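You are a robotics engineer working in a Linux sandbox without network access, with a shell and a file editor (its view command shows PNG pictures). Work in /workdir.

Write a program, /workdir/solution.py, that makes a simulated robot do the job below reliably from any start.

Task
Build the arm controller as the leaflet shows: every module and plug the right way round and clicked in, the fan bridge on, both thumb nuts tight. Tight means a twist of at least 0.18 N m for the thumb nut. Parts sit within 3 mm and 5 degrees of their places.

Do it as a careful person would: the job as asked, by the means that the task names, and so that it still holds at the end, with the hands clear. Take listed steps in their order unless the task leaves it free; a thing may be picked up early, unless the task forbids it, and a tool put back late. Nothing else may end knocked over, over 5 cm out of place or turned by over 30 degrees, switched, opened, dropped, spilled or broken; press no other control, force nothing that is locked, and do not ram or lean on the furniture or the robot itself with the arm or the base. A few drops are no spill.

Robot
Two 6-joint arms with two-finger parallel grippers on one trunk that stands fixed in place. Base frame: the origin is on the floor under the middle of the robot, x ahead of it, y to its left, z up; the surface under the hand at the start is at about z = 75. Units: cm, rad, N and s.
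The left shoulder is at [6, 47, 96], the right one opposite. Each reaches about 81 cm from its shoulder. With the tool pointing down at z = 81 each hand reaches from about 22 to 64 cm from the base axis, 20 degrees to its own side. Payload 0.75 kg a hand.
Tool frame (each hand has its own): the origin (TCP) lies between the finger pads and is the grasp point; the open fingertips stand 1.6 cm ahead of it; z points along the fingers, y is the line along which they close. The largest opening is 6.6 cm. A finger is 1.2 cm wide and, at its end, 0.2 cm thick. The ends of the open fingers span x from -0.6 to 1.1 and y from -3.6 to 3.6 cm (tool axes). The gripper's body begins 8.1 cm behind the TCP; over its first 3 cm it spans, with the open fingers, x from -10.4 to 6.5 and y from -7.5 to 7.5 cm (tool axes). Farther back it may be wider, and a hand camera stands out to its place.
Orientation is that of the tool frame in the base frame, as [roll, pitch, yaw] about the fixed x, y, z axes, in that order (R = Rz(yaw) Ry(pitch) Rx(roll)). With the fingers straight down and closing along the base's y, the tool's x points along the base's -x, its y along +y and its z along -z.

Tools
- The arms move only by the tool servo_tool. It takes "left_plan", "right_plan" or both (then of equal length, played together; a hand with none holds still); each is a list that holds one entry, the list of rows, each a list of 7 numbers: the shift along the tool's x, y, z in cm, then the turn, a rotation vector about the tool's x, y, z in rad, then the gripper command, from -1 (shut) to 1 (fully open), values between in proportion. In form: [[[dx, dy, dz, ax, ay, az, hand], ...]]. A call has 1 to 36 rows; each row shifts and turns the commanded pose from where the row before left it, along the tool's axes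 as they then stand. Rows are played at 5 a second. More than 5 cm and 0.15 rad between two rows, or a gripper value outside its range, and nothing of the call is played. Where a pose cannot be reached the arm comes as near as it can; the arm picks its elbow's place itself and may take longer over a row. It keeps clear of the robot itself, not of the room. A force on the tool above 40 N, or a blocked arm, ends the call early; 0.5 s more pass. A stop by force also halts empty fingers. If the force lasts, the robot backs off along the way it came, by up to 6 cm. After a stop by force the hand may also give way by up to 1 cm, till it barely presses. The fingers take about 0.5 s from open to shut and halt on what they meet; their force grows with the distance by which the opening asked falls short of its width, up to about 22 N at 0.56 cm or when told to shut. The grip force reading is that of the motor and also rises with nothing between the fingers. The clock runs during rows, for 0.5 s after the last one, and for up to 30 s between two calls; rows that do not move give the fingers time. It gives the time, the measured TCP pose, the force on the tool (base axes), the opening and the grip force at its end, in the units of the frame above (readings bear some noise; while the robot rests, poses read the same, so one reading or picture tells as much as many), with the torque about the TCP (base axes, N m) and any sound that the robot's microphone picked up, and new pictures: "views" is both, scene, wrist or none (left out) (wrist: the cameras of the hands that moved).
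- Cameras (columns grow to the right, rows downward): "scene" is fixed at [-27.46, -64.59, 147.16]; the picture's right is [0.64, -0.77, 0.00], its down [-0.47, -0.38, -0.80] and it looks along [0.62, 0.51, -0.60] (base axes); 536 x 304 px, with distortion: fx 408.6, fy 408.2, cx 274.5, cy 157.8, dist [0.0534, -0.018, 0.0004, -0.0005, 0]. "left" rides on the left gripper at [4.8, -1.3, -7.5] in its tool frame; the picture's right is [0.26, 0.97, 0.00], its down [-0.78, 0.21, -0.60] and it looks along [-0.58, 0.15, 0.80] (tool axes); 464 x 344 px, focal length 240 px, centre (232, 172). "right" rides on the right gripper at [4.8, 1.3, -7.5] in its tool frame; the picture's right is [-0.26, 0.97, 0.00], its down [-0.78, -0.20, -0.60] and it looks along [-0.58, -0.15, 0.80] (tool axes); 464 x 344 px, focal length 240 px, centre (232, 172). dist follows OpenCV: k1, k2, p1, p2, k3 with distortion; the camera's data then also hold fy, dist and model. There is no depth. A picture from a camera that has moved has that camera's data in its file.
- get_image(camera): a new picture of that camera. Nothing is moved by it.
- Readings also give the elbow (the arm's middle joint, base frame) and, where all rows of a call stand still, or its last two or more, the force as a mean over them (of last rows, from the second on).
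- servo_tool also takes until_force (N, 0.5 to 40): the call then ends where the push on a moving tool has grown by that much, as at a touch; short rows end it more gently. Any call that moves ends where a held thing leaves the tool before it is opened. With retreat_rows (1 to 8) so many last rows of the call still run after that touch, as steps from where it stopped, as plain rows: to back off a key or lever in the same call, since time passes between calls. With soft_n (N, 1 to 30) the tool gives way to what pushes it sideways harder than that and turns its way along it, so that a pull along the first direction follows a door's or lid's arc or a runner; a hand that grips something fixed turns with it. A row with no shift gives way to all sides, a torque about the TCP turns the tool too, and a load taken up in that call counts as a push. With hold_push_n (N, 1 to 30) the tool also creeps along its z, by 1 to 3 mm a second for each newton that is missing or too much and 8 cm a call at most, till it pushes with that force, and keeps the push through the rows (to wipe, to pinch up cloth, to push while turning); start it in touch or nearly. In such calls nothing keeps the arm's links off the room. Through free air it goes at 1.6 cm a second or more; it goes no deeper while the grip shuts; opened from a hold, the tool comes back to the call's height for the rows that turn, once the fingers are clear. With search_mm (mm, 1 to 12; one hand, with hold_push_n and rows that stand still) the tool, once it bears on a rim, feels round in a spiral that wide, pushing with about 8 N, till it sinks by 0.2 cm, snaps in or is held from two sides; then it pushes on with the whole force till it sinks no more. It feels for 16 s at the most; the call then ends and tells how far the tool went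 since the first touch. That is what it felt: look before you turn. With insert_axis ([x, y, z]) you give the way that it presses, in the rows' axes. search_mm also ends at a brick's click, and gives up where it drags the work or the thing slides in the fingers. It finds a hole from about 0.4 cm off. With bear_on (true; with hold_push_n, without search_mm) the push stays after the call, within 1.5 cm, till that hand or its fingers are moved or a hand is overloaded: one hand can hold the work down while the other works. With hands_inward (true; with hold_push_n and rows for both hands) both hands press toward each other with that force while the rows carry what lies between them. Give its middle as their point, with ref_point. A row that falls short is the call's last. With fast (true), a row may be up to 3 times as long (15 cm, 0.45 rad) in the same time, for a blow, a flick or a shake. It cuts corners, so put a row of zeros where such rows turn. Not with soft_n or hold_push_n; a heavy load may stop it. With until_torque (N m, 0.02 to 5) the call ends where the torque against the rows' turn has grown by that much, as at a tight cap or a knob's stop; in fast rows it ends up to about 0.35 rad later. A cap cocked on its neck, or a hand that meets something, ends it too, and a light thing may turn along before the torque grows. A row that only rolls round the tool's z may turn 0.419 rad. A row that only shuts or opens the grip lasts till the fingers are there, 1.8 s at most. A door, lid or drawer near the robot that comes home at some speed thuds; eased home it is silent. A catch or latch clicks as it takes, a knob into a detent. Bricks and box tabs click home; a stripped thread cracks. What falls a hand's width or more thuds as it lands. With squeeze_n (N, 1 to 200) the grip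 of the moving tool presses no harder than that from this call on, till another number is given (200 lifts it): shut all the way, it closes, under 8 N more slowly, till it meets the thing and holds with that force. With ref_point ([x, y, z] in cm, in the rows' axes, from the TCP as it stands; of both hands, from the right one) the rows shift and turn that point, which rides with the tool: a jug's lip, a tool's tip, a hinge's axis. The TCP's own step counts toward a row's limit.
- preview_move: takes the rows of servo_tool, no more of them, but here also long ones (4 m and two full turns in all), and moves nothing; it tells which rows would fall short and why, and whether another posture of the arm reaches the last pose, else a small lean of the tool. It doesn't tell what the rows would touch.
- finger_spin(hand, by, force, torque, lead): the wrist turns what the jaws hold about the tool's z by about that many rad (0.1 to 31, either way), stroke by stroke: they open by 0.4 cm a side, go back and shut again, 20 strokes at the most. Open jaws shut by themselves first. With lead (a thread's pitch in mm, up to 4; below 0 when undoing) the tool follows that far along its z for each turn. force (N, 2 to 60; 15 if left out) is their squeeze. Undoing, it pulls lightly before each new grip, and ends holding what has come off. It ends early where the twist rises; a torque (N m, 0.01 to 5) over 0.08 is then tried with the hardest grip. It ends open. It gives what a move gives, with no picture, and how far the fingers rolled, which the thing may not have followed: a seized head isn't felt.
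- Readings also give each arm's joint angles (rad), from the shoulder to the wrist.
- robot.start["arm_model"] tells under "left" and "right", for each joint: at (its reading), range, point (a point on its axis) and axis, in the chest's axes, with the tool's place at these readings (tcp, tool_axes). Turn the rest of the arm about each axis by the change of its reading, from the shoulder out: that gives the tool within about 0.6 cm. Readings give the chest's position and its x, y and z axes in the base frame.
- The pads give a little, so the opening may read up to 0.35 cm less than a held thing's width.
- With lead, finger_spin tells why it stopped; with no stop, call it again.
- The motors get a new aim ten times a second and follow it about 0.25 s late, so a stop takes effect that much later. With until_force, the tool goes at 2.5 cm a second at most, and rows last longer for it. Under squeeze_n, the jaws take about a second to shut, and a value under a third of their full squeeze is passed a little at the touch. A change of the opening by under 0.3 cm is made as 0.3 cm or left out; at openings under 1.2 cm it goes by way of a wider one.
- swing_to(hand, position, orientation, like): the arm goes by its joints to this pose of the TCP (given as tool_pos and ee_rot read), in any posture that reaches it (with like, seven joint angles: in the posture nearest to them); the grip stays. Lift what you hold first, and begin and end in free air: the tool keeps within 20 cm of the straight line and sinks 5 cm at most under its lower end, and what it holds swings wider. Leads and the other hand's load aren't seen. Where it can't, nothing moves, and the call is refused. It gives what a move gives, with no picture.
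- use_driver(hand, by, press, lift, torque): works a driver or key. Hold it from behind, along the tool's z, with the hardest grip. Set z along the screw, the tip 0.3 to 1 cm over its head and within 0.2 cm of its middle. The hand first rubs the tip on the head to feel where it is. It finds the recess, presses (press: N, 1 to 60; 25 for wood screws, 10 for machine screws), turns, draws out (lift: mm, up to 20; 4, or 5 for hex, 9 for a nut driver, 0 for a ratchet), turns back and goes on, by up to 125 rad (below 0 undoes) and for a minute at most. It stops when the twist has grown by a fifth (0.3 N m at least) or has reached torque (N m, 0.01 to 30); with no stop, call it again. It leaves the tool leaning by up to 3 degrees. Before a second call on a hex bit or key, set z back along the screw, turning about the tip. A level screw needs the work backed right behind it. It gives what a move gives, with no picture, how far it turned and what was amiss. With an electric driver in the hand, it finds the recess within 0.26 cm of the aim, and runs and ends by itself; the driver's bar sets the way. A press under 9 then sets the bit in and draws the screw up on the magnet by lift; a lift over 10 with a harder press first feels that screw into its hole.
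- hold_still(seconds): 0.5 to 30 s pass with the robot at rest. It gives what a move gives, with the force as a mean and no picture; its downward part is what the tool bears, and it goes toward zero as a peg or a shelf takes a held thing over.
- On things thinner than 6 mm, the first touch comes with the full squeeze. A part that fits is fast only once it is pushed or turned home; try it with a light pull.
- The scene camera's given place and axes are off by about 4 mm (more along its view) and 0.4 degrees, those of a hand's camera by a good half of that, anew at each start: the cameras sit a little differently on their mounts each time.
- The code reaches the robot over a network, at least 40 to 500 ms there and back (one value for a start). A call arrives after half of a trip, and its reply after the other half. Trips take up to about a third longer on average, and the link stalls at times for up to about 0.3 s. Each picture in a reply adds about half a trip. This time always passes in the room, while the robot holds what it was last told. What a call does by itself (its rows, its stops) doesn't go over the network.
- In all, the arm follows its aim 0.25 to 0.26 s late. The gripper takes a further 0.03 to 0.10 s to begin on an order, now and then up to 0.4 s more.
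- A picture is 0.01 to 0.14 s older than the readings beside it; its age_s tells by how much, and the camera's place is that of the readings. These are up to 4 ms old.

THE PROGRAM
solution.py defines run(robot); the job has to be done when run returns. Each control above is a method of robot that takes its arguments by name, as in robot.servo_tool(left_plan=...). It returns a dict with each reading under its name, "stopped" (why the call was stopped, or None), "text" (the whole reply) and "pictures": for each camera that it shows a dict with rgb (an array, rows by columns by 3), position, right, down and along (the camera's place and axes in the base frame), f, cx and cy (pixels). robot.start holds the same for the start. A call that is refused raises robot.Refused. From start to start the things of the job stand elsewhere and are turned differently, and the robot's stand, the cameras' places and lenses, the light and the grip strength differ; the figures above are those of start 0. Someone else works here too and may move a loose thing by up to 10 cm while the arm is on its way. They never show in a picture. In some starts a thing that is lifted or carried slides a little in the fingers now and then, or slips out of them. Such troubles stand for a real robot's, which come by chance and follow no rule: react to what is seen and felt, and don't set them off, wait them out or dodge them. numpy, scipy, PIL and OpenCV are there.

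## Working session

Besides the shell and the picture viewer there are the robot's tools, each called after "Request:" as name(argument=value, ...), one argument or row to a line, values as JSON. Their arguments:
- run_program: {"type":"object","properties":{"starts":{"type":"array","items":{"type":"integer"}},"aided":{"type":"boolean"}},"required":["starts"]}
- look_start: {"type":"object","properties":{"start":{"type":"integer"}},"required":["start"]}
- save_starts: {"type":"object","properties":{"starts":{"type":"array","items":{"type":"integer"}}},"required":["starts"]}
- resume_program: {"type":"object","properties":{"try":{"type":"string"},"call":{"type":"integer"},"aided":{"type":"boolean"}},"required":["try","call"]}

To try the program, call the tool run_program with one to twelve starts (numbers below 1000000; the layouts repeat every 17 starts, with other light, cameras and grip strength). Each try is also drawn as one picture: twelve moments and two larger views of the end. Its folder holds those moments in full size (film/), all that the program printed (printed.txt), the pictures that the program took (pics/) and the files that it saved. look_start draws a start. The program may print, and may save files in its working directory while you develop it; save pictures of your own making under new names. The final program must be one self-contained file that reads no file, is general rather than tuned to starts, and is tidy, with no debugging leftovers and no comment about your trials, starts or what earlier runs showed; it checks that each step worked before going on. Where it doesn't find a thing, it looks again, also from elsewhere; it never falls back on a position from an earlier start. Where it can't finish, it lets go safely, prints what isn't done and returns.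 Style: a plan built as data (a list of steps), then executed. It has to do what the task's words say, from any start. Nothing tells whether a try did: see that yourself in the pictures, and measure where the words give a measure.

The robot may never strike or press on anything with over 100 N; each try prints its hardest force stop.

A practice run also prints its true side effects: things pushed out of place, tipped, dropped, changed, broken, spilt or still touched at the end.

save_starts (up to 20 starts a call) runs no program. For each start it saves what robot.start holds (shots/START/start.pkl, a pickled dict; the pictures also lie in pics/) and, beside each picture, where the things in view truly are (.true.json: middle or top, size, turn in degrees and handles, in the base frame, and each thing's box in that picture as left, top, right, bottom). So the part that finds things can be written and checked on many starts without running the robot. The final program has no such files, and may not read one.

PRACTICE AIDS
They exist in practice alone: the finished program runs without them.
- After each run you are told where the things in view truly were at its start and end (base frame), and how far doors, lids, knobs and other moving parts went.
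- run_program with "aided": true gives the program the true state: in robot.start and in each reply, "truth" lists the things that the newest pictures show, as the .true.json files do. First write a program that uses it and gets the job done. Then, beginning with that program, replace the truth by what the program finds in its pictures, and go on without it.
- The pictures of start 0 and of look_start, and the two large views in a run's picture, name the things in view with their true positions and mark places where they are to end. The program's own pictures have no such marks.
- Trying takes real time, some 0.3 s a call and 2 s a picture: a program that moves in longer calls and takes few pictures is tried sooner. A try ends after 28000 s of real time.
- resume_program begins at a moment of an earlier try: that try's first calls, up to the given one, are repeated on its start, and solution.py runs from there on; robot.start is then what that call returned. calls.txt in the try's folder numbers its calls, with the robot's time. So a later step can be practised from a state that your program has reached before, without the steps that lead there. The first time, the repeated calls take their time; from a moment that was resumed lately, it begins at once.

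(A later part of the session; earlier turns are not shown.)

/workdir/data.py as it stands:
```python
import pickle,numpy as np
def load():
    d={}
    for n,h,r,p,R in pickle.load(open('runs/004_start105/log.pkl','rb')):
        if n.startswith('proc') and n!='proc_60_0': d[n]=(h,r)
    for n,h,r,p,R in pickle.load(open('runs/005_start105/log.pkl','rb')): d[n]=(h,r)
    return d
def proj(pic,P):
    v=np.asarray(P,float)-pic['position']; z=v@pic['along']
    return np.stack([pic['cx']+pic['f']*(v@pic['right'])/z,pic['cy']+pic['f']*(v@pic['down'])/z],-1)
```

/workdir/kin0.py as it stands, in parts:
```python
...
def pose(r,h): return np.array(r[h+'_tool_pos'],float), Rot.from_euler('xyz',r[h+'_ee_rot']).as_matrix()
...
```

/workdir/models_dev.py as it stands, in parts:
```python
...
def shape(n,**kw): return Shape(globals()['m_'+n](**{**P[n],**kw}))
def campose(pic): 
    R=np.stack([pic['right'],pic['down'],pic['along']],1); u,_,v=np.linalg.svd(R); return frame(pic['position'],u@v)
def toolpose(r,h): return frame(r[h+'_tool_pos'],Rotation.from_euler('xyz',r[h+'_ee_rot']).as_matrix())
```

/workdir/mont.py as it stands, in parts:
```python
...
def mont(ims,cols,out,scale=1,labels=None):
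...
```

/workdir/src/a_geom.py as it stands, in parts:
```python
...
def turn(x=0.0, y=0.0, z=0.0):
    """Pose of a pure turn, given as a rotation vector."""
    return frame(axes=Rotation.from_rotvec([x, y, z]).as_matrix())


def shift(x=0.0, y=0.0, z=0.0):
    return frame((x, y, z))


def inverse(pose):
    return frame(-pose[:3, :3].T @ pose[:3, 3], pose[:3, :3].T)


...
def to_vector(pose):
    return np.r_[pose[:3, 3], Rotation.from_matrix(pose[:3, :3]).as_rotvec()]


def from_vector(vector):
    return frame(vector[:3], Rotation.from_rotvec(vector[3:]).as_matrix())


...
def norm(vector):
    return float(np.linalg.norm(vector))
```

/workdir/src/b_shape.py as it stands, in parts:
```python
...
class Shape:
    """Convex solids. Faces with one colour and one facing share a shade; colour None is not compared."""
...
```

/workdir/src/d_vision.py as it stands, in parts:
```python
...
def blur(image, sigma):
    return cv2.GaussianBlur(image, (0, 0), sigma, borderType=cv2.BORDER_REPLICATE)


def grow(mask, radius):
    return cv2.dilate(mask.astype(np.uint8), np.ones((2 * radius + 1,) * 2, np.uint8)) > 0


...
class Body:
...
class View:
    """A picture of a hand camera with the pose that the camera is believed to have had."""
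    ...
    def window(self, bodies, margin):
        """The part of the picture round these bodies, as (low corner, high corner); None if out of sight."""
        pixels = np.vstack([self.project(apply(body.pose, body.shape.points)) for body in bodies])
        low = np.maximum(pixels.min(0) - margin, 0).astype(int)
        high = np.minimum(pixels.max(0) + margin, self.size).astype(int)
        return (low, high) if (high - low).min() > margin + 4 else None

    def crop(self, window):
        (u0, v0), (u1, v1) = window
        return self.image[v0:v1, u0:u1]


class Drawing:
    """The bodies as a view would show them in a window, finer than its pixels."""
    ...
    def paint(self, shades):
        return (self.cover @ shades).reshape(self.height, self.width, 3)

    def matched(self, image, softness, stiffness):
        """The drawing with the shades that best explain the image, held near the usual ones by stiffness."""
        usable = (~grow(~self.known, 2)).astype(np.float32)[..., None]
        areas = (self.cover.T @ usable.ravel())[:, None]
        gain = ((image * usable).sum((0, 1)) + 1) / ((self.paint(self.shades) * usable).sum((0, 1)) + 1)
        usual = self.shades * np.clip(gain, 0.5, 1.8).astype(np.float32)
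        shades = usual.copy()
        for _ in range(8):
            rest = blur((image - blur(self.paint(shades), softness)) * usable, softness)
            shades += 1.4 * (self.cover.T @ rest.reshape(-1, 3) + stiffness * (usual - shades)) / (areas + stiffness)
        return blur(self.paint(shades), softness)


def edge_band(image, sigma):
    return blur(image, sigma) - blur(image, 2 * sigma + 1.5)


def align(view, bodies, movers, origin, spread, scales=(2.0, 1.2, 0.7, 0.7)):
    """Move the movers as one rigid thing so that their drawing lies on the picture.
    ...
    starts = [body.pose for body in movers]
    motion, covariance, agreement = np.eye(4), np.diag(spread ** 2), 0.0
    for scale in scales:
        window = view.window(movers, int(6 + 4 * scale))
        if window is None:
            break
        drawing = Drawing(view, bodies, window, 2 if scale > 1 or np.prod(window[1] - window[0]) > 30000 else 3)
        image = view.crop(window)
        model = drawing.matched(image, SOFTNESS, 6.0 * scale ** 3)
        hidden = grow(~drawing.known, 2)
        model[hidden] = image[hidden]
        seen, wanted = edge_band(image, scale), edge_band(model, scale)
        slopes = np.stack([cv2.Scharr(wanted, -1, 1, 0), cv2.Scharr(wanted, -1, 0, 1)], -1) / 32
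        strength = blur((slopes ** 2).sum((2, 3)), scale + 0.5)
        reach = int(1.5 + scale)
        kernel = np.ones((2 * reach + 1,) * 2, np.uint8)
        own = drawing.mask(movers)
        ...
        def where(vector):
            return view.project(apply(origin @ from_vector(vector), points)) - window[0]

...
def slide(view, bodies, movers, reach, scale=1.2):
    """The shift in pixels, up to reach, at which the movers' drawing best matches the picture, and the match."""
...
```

```bash
cd /workdir; cat >> models_dev.py <<'E'
def m_finger(side):
    def ring(z,x0,x1,y0,y1): return np.array([(x1,y1,z),(x0,y1,z),(x0,y0,z),(x1,y0,z)])
    outline=np.array([(1.9,-3.8),(2.45,-4.2),(2.75,-4.8),(2.7,-5.4),(2.2,-6.0),(2.1,-8.1),(-1.5,-8.1),(-1.5,-3.8)])
    S=[(ring(-6.0,-2.8,2.32,0.7,3.55),ring(1.5,-0.13,0.82,0,0.3)),
       (np.insert(outline,1,3.6,1),np.insert(outline,1,0.6,1))]
    return [(None,(a*[1,side,1])[::side],(b*[1,side,1])[::side]) for a,b in S]
FINGER={s:Shape(m_finger(s)) for s in (-1,1)}
OFF={'left':np.array([-0.189,-0.069,-0.298]),'right':np.array([-0.131,-0.067,0.454])}
def fingers(tool,w): return [Body(FINGER[s],tool@shift(y=s*w/2)) for s in (-1,1)]
def overlay(v,bodies,window=None,z=3,gamma=0.7):
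    if window is None: window=(np.array([0,0]),v.size)
    class V: pass
    im=cv2.resize((255*(v.crop(window)/255.)**gamma).astype(np.uint8),None,fx=z,fy=z,interpolation=cv2.INTER_CUBIC)
    w=View.__new__(View); w.__dict__.update(v.__dict__); w.focal=v.focal*z; w.centre=(v.centre+.5)*z-.5
    D=Drawing(w,bodies,(window[0]*z,window[1]*z),1); L=np.where(D.near>0,D.label,-1)
    e=np.zeros(L.shape,bool); e[1:]|=L[1:]!=L[:-1]; e[:,1:]|=L[:,1:]!=L[:,:-1]
    im[e]=(im[e]*0.45+np.array([255,0,255])*0.55).astype(np.uint8)
    return im
E
python3 - <<'E'
from data import *; from models_dev import *; from mont import mont
d=load(); ims=[]
for n in ['gripL1.0','gripL0.0','gripL-0.5','gripL-1.0','gripR0.0','gripR-0.5']:
    h,r=d[n]; m=shift(*OFF[h])@inverse(toolpose(r,h))@campose(r['pictures'][h]); v=View(r['pictures'][h],m)
    ims.append(overlay(v,fingers(np.eye(4),r[h+'_width']),z=1,gamma=0.5))
mont(ims,3,'v/a.png',1)
E
```

```text
(no output)
```

View /workdir/v/a.png

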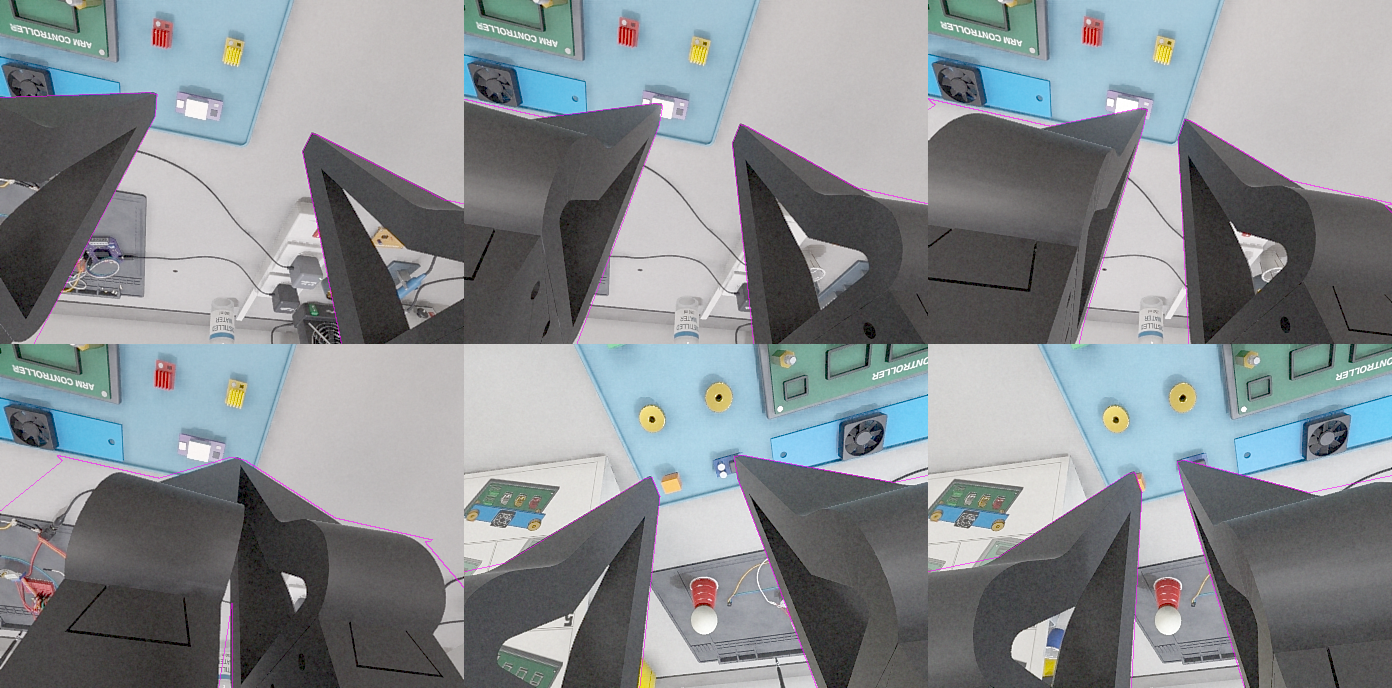

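```bash
cd /workdir; cat > scene_dev.py <<'E'
from data import *; from models_dev import *; from mont import mont
import json,os,time
np.set_printoptions(precision=2,suppress=True,linewidth=200)
if os.path.exists('P.json'):
    for k,v in json.load(open('P.json')).items(): P[k].update({a:b for a,b in v.items() if a in P[k]})
COL=dict(red=(160,35,35),yellow=(185,150,35),white=(175,175,180))
REL=dict(board=(0,0),tray=(2.8,0),bridge=(10.5,0),proc=(8.8,18),reg=(9.8,-14),relay=(9.8,-21),red=(2.3,13.5),yellow=(2.3,20.5),white=(-4.2,13.5),plug=(-4.7,-13.5),plug2=(-4.7,-20.5),nut=(2.5,-13.5),nut2=(2.5,-20.5))
def kind(n): return 'drv' if n in COL else n.rstrip('2')
def mk(n,**kw): return shape('drv',col=COL[n],**kw) if n in COL else shape(kind(n),**kw)
def scene(bx,by): return {n:Body(mk(n),shift(bx+x,by+y,75.4)) for n,(x,y) in REL.items()}
def mkview(h,r):
    T=toolpose(r,h); m=shift(*OFF[h])@inverse(T)@campose(r['pictures'][h])
    v=View(r['pictures'][h],T@m); v.m=m; v.w=r[h+'_width']; v.read=T; v.h=h; return v
def withf(v,S): return list(S.values())+fingers(v.pose@inverse(v.m),v.w)
def localise(v,S,names,coarse=True,scales=(3,2,1.2,0.7,0.7)):
    mv=[S[n] for n in names]; keep=[b.pose for b in mv]
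    if coarse:
        s,sc=slide(v,withf(v,S),mv,30,2.0)
        v.pose=v.pose@turn(s[1]/240,-s[0]/240,0)
    rest=[b for n,b in S.items() if n not in names and n!='tray' and 0]
    B=mv+([S['tray']] if 'tray' not in names else [])+fingers(v.pose@inverse(v.m),v.w)
    o=v.pose@shift(z=14)
    M,C,a=align(v,B,mv,o,[1,1,1,.06,.06,.06],scales)
    for b,k in zip(mv,keep): b.pose=k
    v.pose=inverse(M)@v.pose
    return a
E
python3 - <<'E'
from scene_dev import *
d=load(); S=scene(32.7,5); V={}
for n,(h,r) in d.items():
    v=mkview(h,r); t=time.time(); a=localise(v,S,list(S)); V[n]=v
    T=v.pose@inverse(v.m); print('%-16s %.2f'%(n,a),T[:3,3]-v.read[:3,3],np.degrees(to_vector(T@inverse(v.read))[3:]),'%.1fs'%(time.time()-t)) if n.startswith(('board','proc','nut')) else 0
pickle.dump({n:v.pose for n,v in V.items()},open('poses.pkl','wb'))
mont([overlay(V[n],withf(V[n],S),(np.array([30,0]),np.array([464,260])),z=2) for n in ['board_0_-20','board_-70_30','boardR_0_0','nut_0_35']],2,'v/a.png')
E
```

```text
proc_0_0         0.59 [ 0.08 -0.01 -0.07] [ 0.52 -0.59 -1.09] 0.4s
proc_0_-25       0.56 [-0.09 -0.01 -0.24] [ 1.18 -1.37 -1.58] 0.4s
proc_0_35        0.76 [ 0.04 -0.45 -0.01] [ 1.17 -0.5  -1.81] 0.3s
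proc_-70_0       0.74 [ 0.09 -0.12 -0.13] [ 0.8  -0.99 -1.92] 0.6s
proc_-70_35      0.78 [-0.06 -0.25 -0.21] [ 1.07 -0.71 -1.92] 0.4s
proc_-130_10     0.69 [ 0.02 -0.11 -0.21] [ 0.73 -0.84 -1.79] 0.5s
board_0_0        0.71 [ 0.03 -0.08 -0.09] [ 0.4  -0.77 -1.77] 0.5s
board_0_-25      0.69 [ 0.04 -0.03 -0.21] [ 0.27 -0.59 -1.4 ] 0.6s
board_0_-20      0.70 [ 0.1  -0.03 -0.17] [ 0.26 -0.52 -1.3 ] 0.5s
board_0_25       0.55 [-0.03 -0.21  0.03] [ 0.28 -0.86 -1.79] 0.4s
board_-60_0      0.72 [ 0.09  0.03 -0.18] [ 0.14 -1.07 -1.93] 0.5s
board_-70_30     0.70 [-0.11 -0.29 -0.53] [ 0.54 -2.13 -2.06] 0.4s
board_-120_0     0.71 [ 0.21 -0.02 -0.07] [ 0.32 -0.66 -1.89] 0.5s
board_45_0       0.70 [ 0.   -0.25 -0.13] [ 0.65 -0.81 -1.52] 0.5s
nut_0_0          0.61 [ 0.23 -0.48 -0.18] [-1.64  1.28 -2.46] 0.5s
nut_0_35         0.56 [ 0.76 -0.74 -0.06] [-0.27  0.11 -3.12] 0.4s
nut_40_40        0.63 [ 1.16 -0.29  0.27] [ 1.01 -0.25 -2.73] 0.4s
boardR_0_0       0.67 [ 0.24 -0.51 -0.18] [-1.47  1.36 -2.19] 0.5s
boardR_60_0      0.64 [ 0.27 -0.68 -0.1 ] [-1.02  1.13 -2.05] 0.6s
boardR_70_30     0.62 [ 0.2  -0.29 -0.48] [-0.72  1.83 -1.75] 0.4s
```

View /workdir/v/a.png

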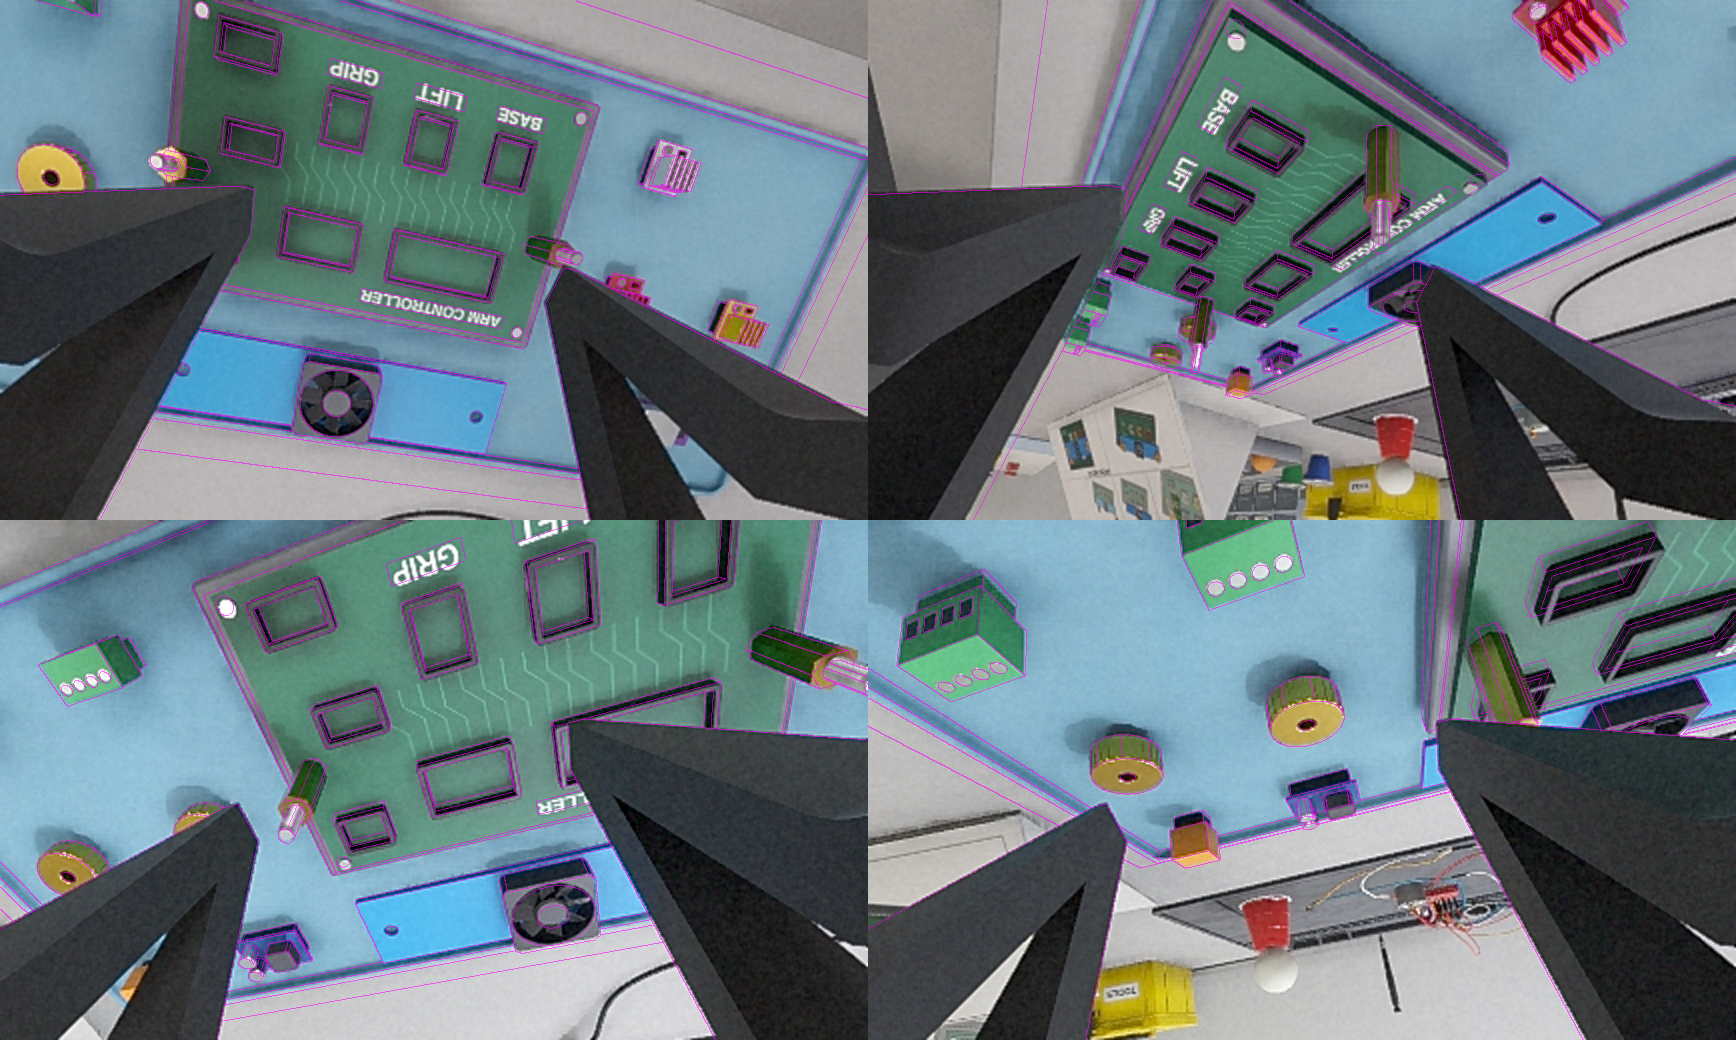

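```bash
cd /workdir; python3 - <<'E'
s=open('src/d_vision.py').read()
s=s.replace('''    def matched(self, image, softness, stiffness):
        """The drawing with the shades that best explain the image, held near the usual ones by stiffness."""''','''    def best_shades(self, image, softness, stiffness):
        """The shades that best explain the image, held near the usual ones by stiffness."""''')
s=s.replace("        return blur(self.paint(shades), softness)\n","        return shades\n")
s=s.replace("model = drawing.matched(image, SOFTNESS, 6.0 * scale ** 3)","model = blur(drawing.paint(drawing.best_shades(image, SOFTNESS, 6.0 * scale ** 3)), SOFTNESS)")
open('src/d_vision.py','w').write(s)
E
cat > bundle.py <<'E'
from scene_dev import *
import sys
d=load(); poses=pickle.load(open('poses.pkl','rb'))
names=[n for n in d if not n.startswith('grip') and n not in('plug_0_35','plug_170_20')]
FIX={'proc':['a','b','zt'],'reg':['a','b'],'relay':['a','b','zt'],'drv':['a','b','zt'],'plug':['a','b','zt'],'nut':['zt'],'bridge':['a','b'],'tray':[],'board':[]}
FIX={k:[] for k in FIX}
params=[(k,a) for k in P for a in P[k] if a not in FIX[k]]
SOFT=0.55
def one(n):
    h,r=d[n]; v=mkview(h,r); v.pose=poses[n]; S=scene(32.7,5); full=(np.array([0,0]),v.size)
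    D=Drawing(v,withf(v,S),full,3); sh=D.best_shades(v.image,SOFT,2.0); model=blur(D.paint(sh),SOFT)
    hid=grow(~D.known,2); model[hid]=v.image[hid]
    want=edge_band(model,0.7); res=edge_band(v.image,0.7)-want
    sl=np.stack([cv2.Scharr(want,-1,1,0),cv2.Scharr(want,-1,0,1)],-1)/32; st=blur((sl**2).sum((2,3)),1.2)
    ch=(st>2.0)&~grow(hid,1); ch[:3]=ch[-3:]=False; ch[:,:3]=ch[:,-3:]=False
    noise=np.sqrt(2.0**2+0.25**2*st)[ch][:,None]; e=res[ch]/noise; w=np.repeat(1/(1+(e**2).sum(1)/3),3)
    J=np.zeros((e.size,len(params)+6),np.float32)
    def img(S,win):
        return Drawing(v,withf(v,S),win,3).paint(sh)
    for i,(k,a) in enumerate(params):
        for m in S:
            if kind(m)!=k: continue
            win=v.window([S[m]],6)
            if win is None or norm(S[m].pose[:3,3]-v.pose[:3,3])>(26 if k in('board','tray','bridge') else 20): continue
            ims=[]
            for s in (1,-1):
                S2=dict(S); S2[m]=Body(mk(m,**{a:P[k][a]+s*0.02}),S[m].pose)
                if len(S2[m].shape.shades)!=len(S[m].shape.shades): break
                ims.append(img(S2,win))
            else:
                F=np.zeros_like(model); F[win[0][1]:win[1][1],win[0][0]:win[1][0]]=(ims[0]-ims[1])/0.04
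                F[hid]=0
                J[:,i]+=(edge_band(blur(F,SOFT),0.7)[ch]/noise).ravel()
    p0=v.pose.copy(); piv=shift(z=13)
    for j in range(6):
        ims=[]; dl=0.02 if j<3 else 0.003
        if j==2: dl=0.04
        for s in (1,-1):
            x=np.zeros(6); x[j]=s*dl; v.pose=p0@piv@from_vector(x)@inverse(piv); ims.append(img(S,full))
        F=(ims[0]-ims[1])/(2*dl); F[hid]=0
        J[:,len(params)+j]=(edge_band(blur(F,SOFT),0.7)[ch]/noise).ravel()
    J=J.astype(float)
    return J.T@(J*w[:,None])/10,J.T@(w*e.ravel())/10,np.log1p((e**2).sum(1)/3).mean()
if __name__=='__main__':
    import multiprocessing as mp
    cv2.setNumThreads(1)
    for it in range(int(sys.argv[1])):
        with mp.Pool(2) as pool: out=pool.map(one,names,1)
        N=len(params); H=np.eye(N)/0.15**2; g=np.zeros(N); keep=[]
        for A,b,c in out:
            Ci=np.linalg.inv(A[N:,N:]+np.diag(1/np.array([.3,.3,.3,.02,.02,.02])**2)); H+=A[:N,:N]-A[:N,N:]@Ci@A[N:,:N]; g+=b[:N]-A[:N,N:]@Ci@b[N:]; keep.append(Ci)
        x=np.clip(1.3*np.linalg.solve(H,g),-.1,.1); sd=np.sqrt(np.diag(np.linalg.inv(H)))
        for (k,a),dx in zip(params,x): P[k][a]+=float(dx)
        for n,(A,b,c),Ci in zip(names,out,keep):
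            y=Ci@(b[N:]-A[N:,:N]@x); poses[n]=poses[n]@shift(z=13)@from_vector(y)@shift(z=-13)
        print(it,np.mean([c for _,_,c in out]),np.abs(x).max(),np.abs(x).mean(),flush=True)
        json.dump(P,open('P.json','w')); pickle.dump(poses,open('poses.pkl','wb'))
    for k in P: print(k,' '.join('%s=%.3f%s'%(a,P[k][a],'?' if sd[i]>0.01 or abs(x[i])>0.01 else '') for i,(kk,a) in enumerate(params) if kk==k))
E
export OMP_NUM_THREADS=1 OPENBLAS_NUM_THREADS=1; time python3 bundle.py 1
```

```text
0 1.3718078 0.04614837445949725 0.013665191573478605
board zb=0.934? zp=1.329? zs=1.827? px=11.177? py=17.608 t=0.187? sx=5.147 sy=8.286? sr=0.269? studx=0.800 study=7.807 hexr=0.509 zh=4.511? studr=0.255 proc_x=2.644 proc_y=3.694 proc_a=2.020? proc_b=4.937? reg_x=2.647 reg_y=-2.211? reg_a=1.825? reg_b=3.108 relay_x=3.604 relay_y=-6.703 relay_a=1.210 relay_b=1.706 drv_x=-2.505 drv_y0=5.540? drv_y1=1.782? drv_y2=-2.004 drv_a=1.865? drv_b=1.513? p1_x=-4.304 p1_y=-6.297 p2_x=-0.758 p2_y=-5.658 p_a=1.064? p_b=2.008
proc fa=1.864? fb=4.616? zf=0.807 zp=0.955 sy=-0.036? sa=1.946? sb=2.192 zt=1.896 ux=0.004 uy=-2.089? ua=0.890? ub=0.717? zu=1.254 cx=0.341 cy=1.845 ca=0.736? cb=0.715? zc=1.076? kx=-0.643? ky=1.898 ka=0.336? kb=0.504 zk=1.141? a=2.401 b=5.195
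reg fa=1.684? fb=2.911? zf=0.798 zp=0.952 iy=0.674? ia=1.293 ib=1.329? zi=1.795? cx=0.499 cy=-0.969? cr=0.372 zc=1.901 a=2.206 b=3.394
relay fa=1.091 fb=1.584? zf=0.784? a=1.580? b=1.986? zt=2.383?
drv fa=1.682? fb=1.407 zf=0.810? zp=0.957 hx=0.302 ha=1.334? hb=1.388? zh=1.209 zt=2.193 ft=0.126 cx=-0.727 cy=0.406 ca=0.332? cb=0.398 zc=1.063? px=-0.735? py=-0.397 pr=0.212 zq=1.132? a=2.197 b=1.805
plug fa=0.989? fb=1.884? zf=0.782? a=1.383? b=2.179? zt=2.198 sx=0.224? sp=0.500 sr=0.184 hz0=1.076? hz1=1.526? hw=0.309?
nut r=1.300 z0=0.396 zt=1.379? hr=0.313? cr=0.700?
bridge a=4.405 b=18.005 zp=0.315? hy=7.819? hr=0.340? fa=4.009 fb=3.992 zt=1.554? bev=0.252 hub=0.703 rr=1.860?
tray a=20.958? b=49.969? t=0.373? zr=0.591
real	1m14.422s
user	2m22.442s
sys	0m4.238s
```

```bash
cd /workdir; export OMP_NUM_THREADS=1 OPENBLAS_NUM_THREADS=1; sed -i 's/1.3\*np.linalg.solve/1.7*np.linalg.solve/' bundle.py; time python3 bundle.py 7
```

```text
0 1.3201442 0.045855913730813685 0.011819542212296575
1 1.2891847 0.04467605192319926 0.008180251648202708
2 1.2717578 0.041689206410902103 0.006010716306267507
3 1.2576109 0.05251932684753104 0.005026711887395219
4 1.2433803 0.04092624510583235 0.004467130078041169
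5 1.2301143 0.02630013976497345 0.003590275181151528
6 1.2194989 0.02314733261901645 0.0030530378370466063
board zb=1.078 zp=1.538? zs=1.983? px=11.056 py=17.610 t=0.129 sx=5.125 sy=8.190 sr=0.249 studx=0.816 study=7.833 hexr=0.550 zh=4.553 studr=0.270 proc_x=2.633 proc_y=3.639 proc_a=2.141 proc_b=5.019 reg_x=2.643 reg_y=-2.225 reg_a=1.967? reg_b=3.156 relay_x=3.643 relay_y=-6.676 relay_a=1.304? relay_b=1.731 drv_x=-2.514 drv_y0=5.460 drv_y1=1.718 drv_y2=-2.015 drv_a=1.953 drv_b=1.565 p1_x=-4.311 p1_y=-6.256 p2_x=-0.798 p2_y=-5.654 p_a=1.138 p_b=2.056
proc fa=1.659? fb=4.743? zf=0.886 zp=0.935 sy=-0.189 sa=1.982 sb=2.378 zt=1.879 ux=-0.002 uy=-2.083 ua=0.863 ub=0.732 zu=1.280 cx=0.301 cy=1.803 ca=0.770 cb=0.767 zc=1.123 kx=-0.704 ky=1.903 ka=0.350 kb=0.489 zk=1.197 a=2.432 b=5.189
reg fa=1.595 fb=2.914 zf=0.812 zp=0.906 iy=0.699 ia=1.285 ib=1.320 zi=1.816 cx=0.493 cy=-0.893 cr=0.397 zc=1.900 a=2.238 b=3.396
relay fa=1.053 fb=1.450? zf=0.744 a=1.567 b=1.964 zt=2.344
drv fa=1.575 fb=1.424 zf=0.845 zp=0.940 hx=0.304 ha=1.384 hb=1.381 zh=1.228 zt=2.186 ft=0.129 cx=-0.737 cy=0.404 ca=0.287 cb=0.376 zc=1.116 px=-0.754 py=-0.398 pr=0.212 zq=1.142 a=2.203 b=1.814
plug fa=0.941 fb=1.792 zf=0.759 a=1.362 b=2.159 zt=2.193 sx=0.210 sp=0.499 sr=0.185 hz0=1.075 hz1=1.499 hw=0.300
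nut r=1.301 z0=0.391 zt=1.344 hr=0.335 cr=0.700?
bridge a=4.402 b=18.003 zp=0.343 hy=7.843 hr=0.372 fa=3.980 fb=3.933 zt=1.544 bev=0.202 hub=0.712 rr=1.867
tray a=20.871 b=49.868 t=0.322 zr=0.574
real	8m36.437s
user	16m22.874s
sys	0m31.071s
```

```bash
cd /workdir && ls -la && ls src runs v | head -100 && cat kin0.py
```

```text
total 100
drwxr-xr-x  9 agent agent  4096 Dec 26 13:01 .
drwxr-xr-x 22 root  root   4096 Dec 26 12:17 ..
-rw-r--r--  1 agent agent  3686 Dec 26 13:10 P.json
drwxr-xr-x  2 agent agent  4096 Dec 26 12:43 __pycache__
-rw-r--r--  1 agent agent  3405 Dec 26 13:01 bundle.py
-rw-r--r--  1 agent agent   460 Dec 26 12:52 data.py
-rw-r--r--  1 agent agent  1400 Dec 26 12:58 fing.npy
-rw-r--r--  1 agent agent  2944 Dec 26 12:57 fing.py
-rw-r--r--  1 agent agent  1302 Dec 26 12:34 head0.py
-rw-r--r--  1 agent agent  2915 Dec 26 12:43 kin0.py
-rw-r--r--  1 agent agent  5599 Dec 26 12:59 models_dev.py
-rw-r--r--  1 agent agent   575 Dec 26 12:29 mont.py
drwxr-xr-x  2 agent agent  4096 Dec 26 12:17 pics
-rw-r--r--  1 agent agent 10844 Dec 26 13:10 poses.pkl
drwxr-xr-x  5 agent agent  4096 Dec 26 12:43 runs
-rw-r--r--  1 agent agent  1592 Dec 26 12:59 scene_dev.py
drwxr-xr-x 27 agent agent  4096 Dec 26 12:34 shots
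-rw-r--r--  1 agent agent  2690 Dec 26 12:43 solution.py
drwxr-xr-x  2 agent agent  4096 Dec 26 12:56 src
drwxr-xr-x  3 agent agent  4096 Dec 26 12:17 start0
-rw-r--r--  1 agent agent   263 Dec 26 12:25 up.py
drwxr-xr-x  2 agent agent  4096 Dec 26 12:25 v
runs:
002_start0
004_start105
005_start105

src:
a_geom.py
b_shape.py
d_vision.py

v:
a.png
b.png
c.png
m1.png
m2.png
m_left.png
m_right.png
import numpy as np
from scipy.spatial.transform import Rotation as Rot
DOWN=np.array([[-1,0,0],[0,1,0],[0,0,-1.]])
def Rz(a): c,s=np.cos(a),np.sin(a); return np.array([[c,-s,0],[s,c,0],[0,0,1]])
def Ry(a): c,s=np.cos(a),np.sin(a); return np.array([[c,0,s],[0,1,0],[-s,0,c]])
def Rx(a): c,s=np.cos(a),np.sin(a); return np.array([[1,0,0],[0,c,-s],[0,s,c]])
def pose(r,h): return np.array(r[h+'_tool_pos'],float), Rot.from_euler('xyz',r[h+'_ee_rot']).as_matrix()
def ori(yaw=0,pitch=0,roll=0):
    return Rot.from_euler('xyz',[roll,-pitch,yaw],degrees=True).as_matrix()@DOWN
L1,L2,L3,B=np.hypot(30,6),30.0,19.97,np.arctan2(6,30)
def base(h): return np.array([6,47. if h=='left' else -47.,96])
def fk(h,q):
    A=Rz(q[0]); R=A@Ry(q[1]+q[2])@Rz(q[3])@Ry(q[4])@Rz(q[5])
    w=base(h)+A@np.array([L1*np.sin(q[1]+B)+L2*np.sin(q[1]+q[2]),0,L1*np.cos(q[1]+B)+L2*np.cos(q[1]+q[2])])
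    return w+L3*R[:,2],R
def ik(h,p,R):
    w=p-L3*R[:,2]-base(h); q0=np.arctan2(w[1],w[0]); r=np.hypot(w[0],w[1]); d=np.hypot(r,w[2])
    if d>L1+L2: return None
    e=np.arccos((d*d-L1*L1-L2*L2)/(2*L1*L2))
    a=np.arctan2(r,w[2])-np.arctan2(L2*np.sin(e),L1+L2*np.cos(e))
    q1=a-B; q2=e+B
    M=(Rz(q0)@Ry(q1+q2)).T@R
    return np.array([q0,q1,q2,np.arctan2(M[1,2],M[0,2]),np.arccos(M[2,2]),np.arctan2(M[2,1],-M[2,0])])
def wrap(a): return (a+np.pi)%(2*np.pi)-np.pi
def split(h,p,R):
    z=R[:,2]; ax=np.cross([0,0,-1.],z); s=np.linalg.norm(ax); t=ax/max(s,1e-12)*np.arctan2(s,-z[2])
    Y=Rot.from_rotvec(t).as_matrix().T@R@DOWN.T; yaw=np.arctan2(Y[1,0],Y[0,0])
    w=p-L3*z-base(h); az=np.arctan2(w[1],w[0])
    return t,az+wrap(yaw-az)
class Arm:
    def __init__(s,robot,h):
        s.r=robot; s.h=h; s.p,s.R=pose(robot.start,h); s.g=1.0; s.last=robot.start; s.log=[]
    def go(s,p,R,g=None,views='none',step=3.0,still=2,**kw):
        if g is not None: s.g=g
        p=np.array(p,float)
        t0,y0=split(s.h,s.p,s.R); t1,y1=split(s.h,p,R)
        n=int(max(1,np.ceil(np.linalg.norm(p-s.p)/step),np.ceil((np.linalg.norm(t1-t0)+abs(y1-y0))/0.13)))
        rows=[]; Rc=s.R
        for i in range(1,n+1):
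            k=i/n; Rn=Rot.from_rotvec(t0+k*(t1-t0)).as_matrix()@Rz(y0+k*(y1-y0))@DOWN
            rows.append([*map(float,Rc.T@(p-s.p)/n),*map(float,Rot.from_matrix(Rc.T@Rn).as_rotvec()),s.g]); Rc=Rn
        rows+=[[0,0,0,0,0,0,s.g]]*still
        while len(rows)>36:
            s.r.servo_tool(**{s.h+'_plan':[rows[:30]]},**kw); rows=rows[30:]
        r=s.r.servo_tool(**{s.h+'_plan':[rows]},views=views,**kw)
        s.p,s.R=p,R; s.last=r
        q,Q=pose(r,s.h); s.log.append((p,R,{k:v for k,v in r.items() if k!='pictures'}))
        x=extra(r)
        if r['stopped'] or np.linalg.norm(q-p)>2 or x: print(s.h,'cmd',np.round(p,2),'err',np.round(q-p,2),r['stopped'],x)
        return r
def extra(r): return [l for l in r['text'].split('\n') if not l.startswith(('left_','right_','chest','time')) and 'joints allow' not in l]
```

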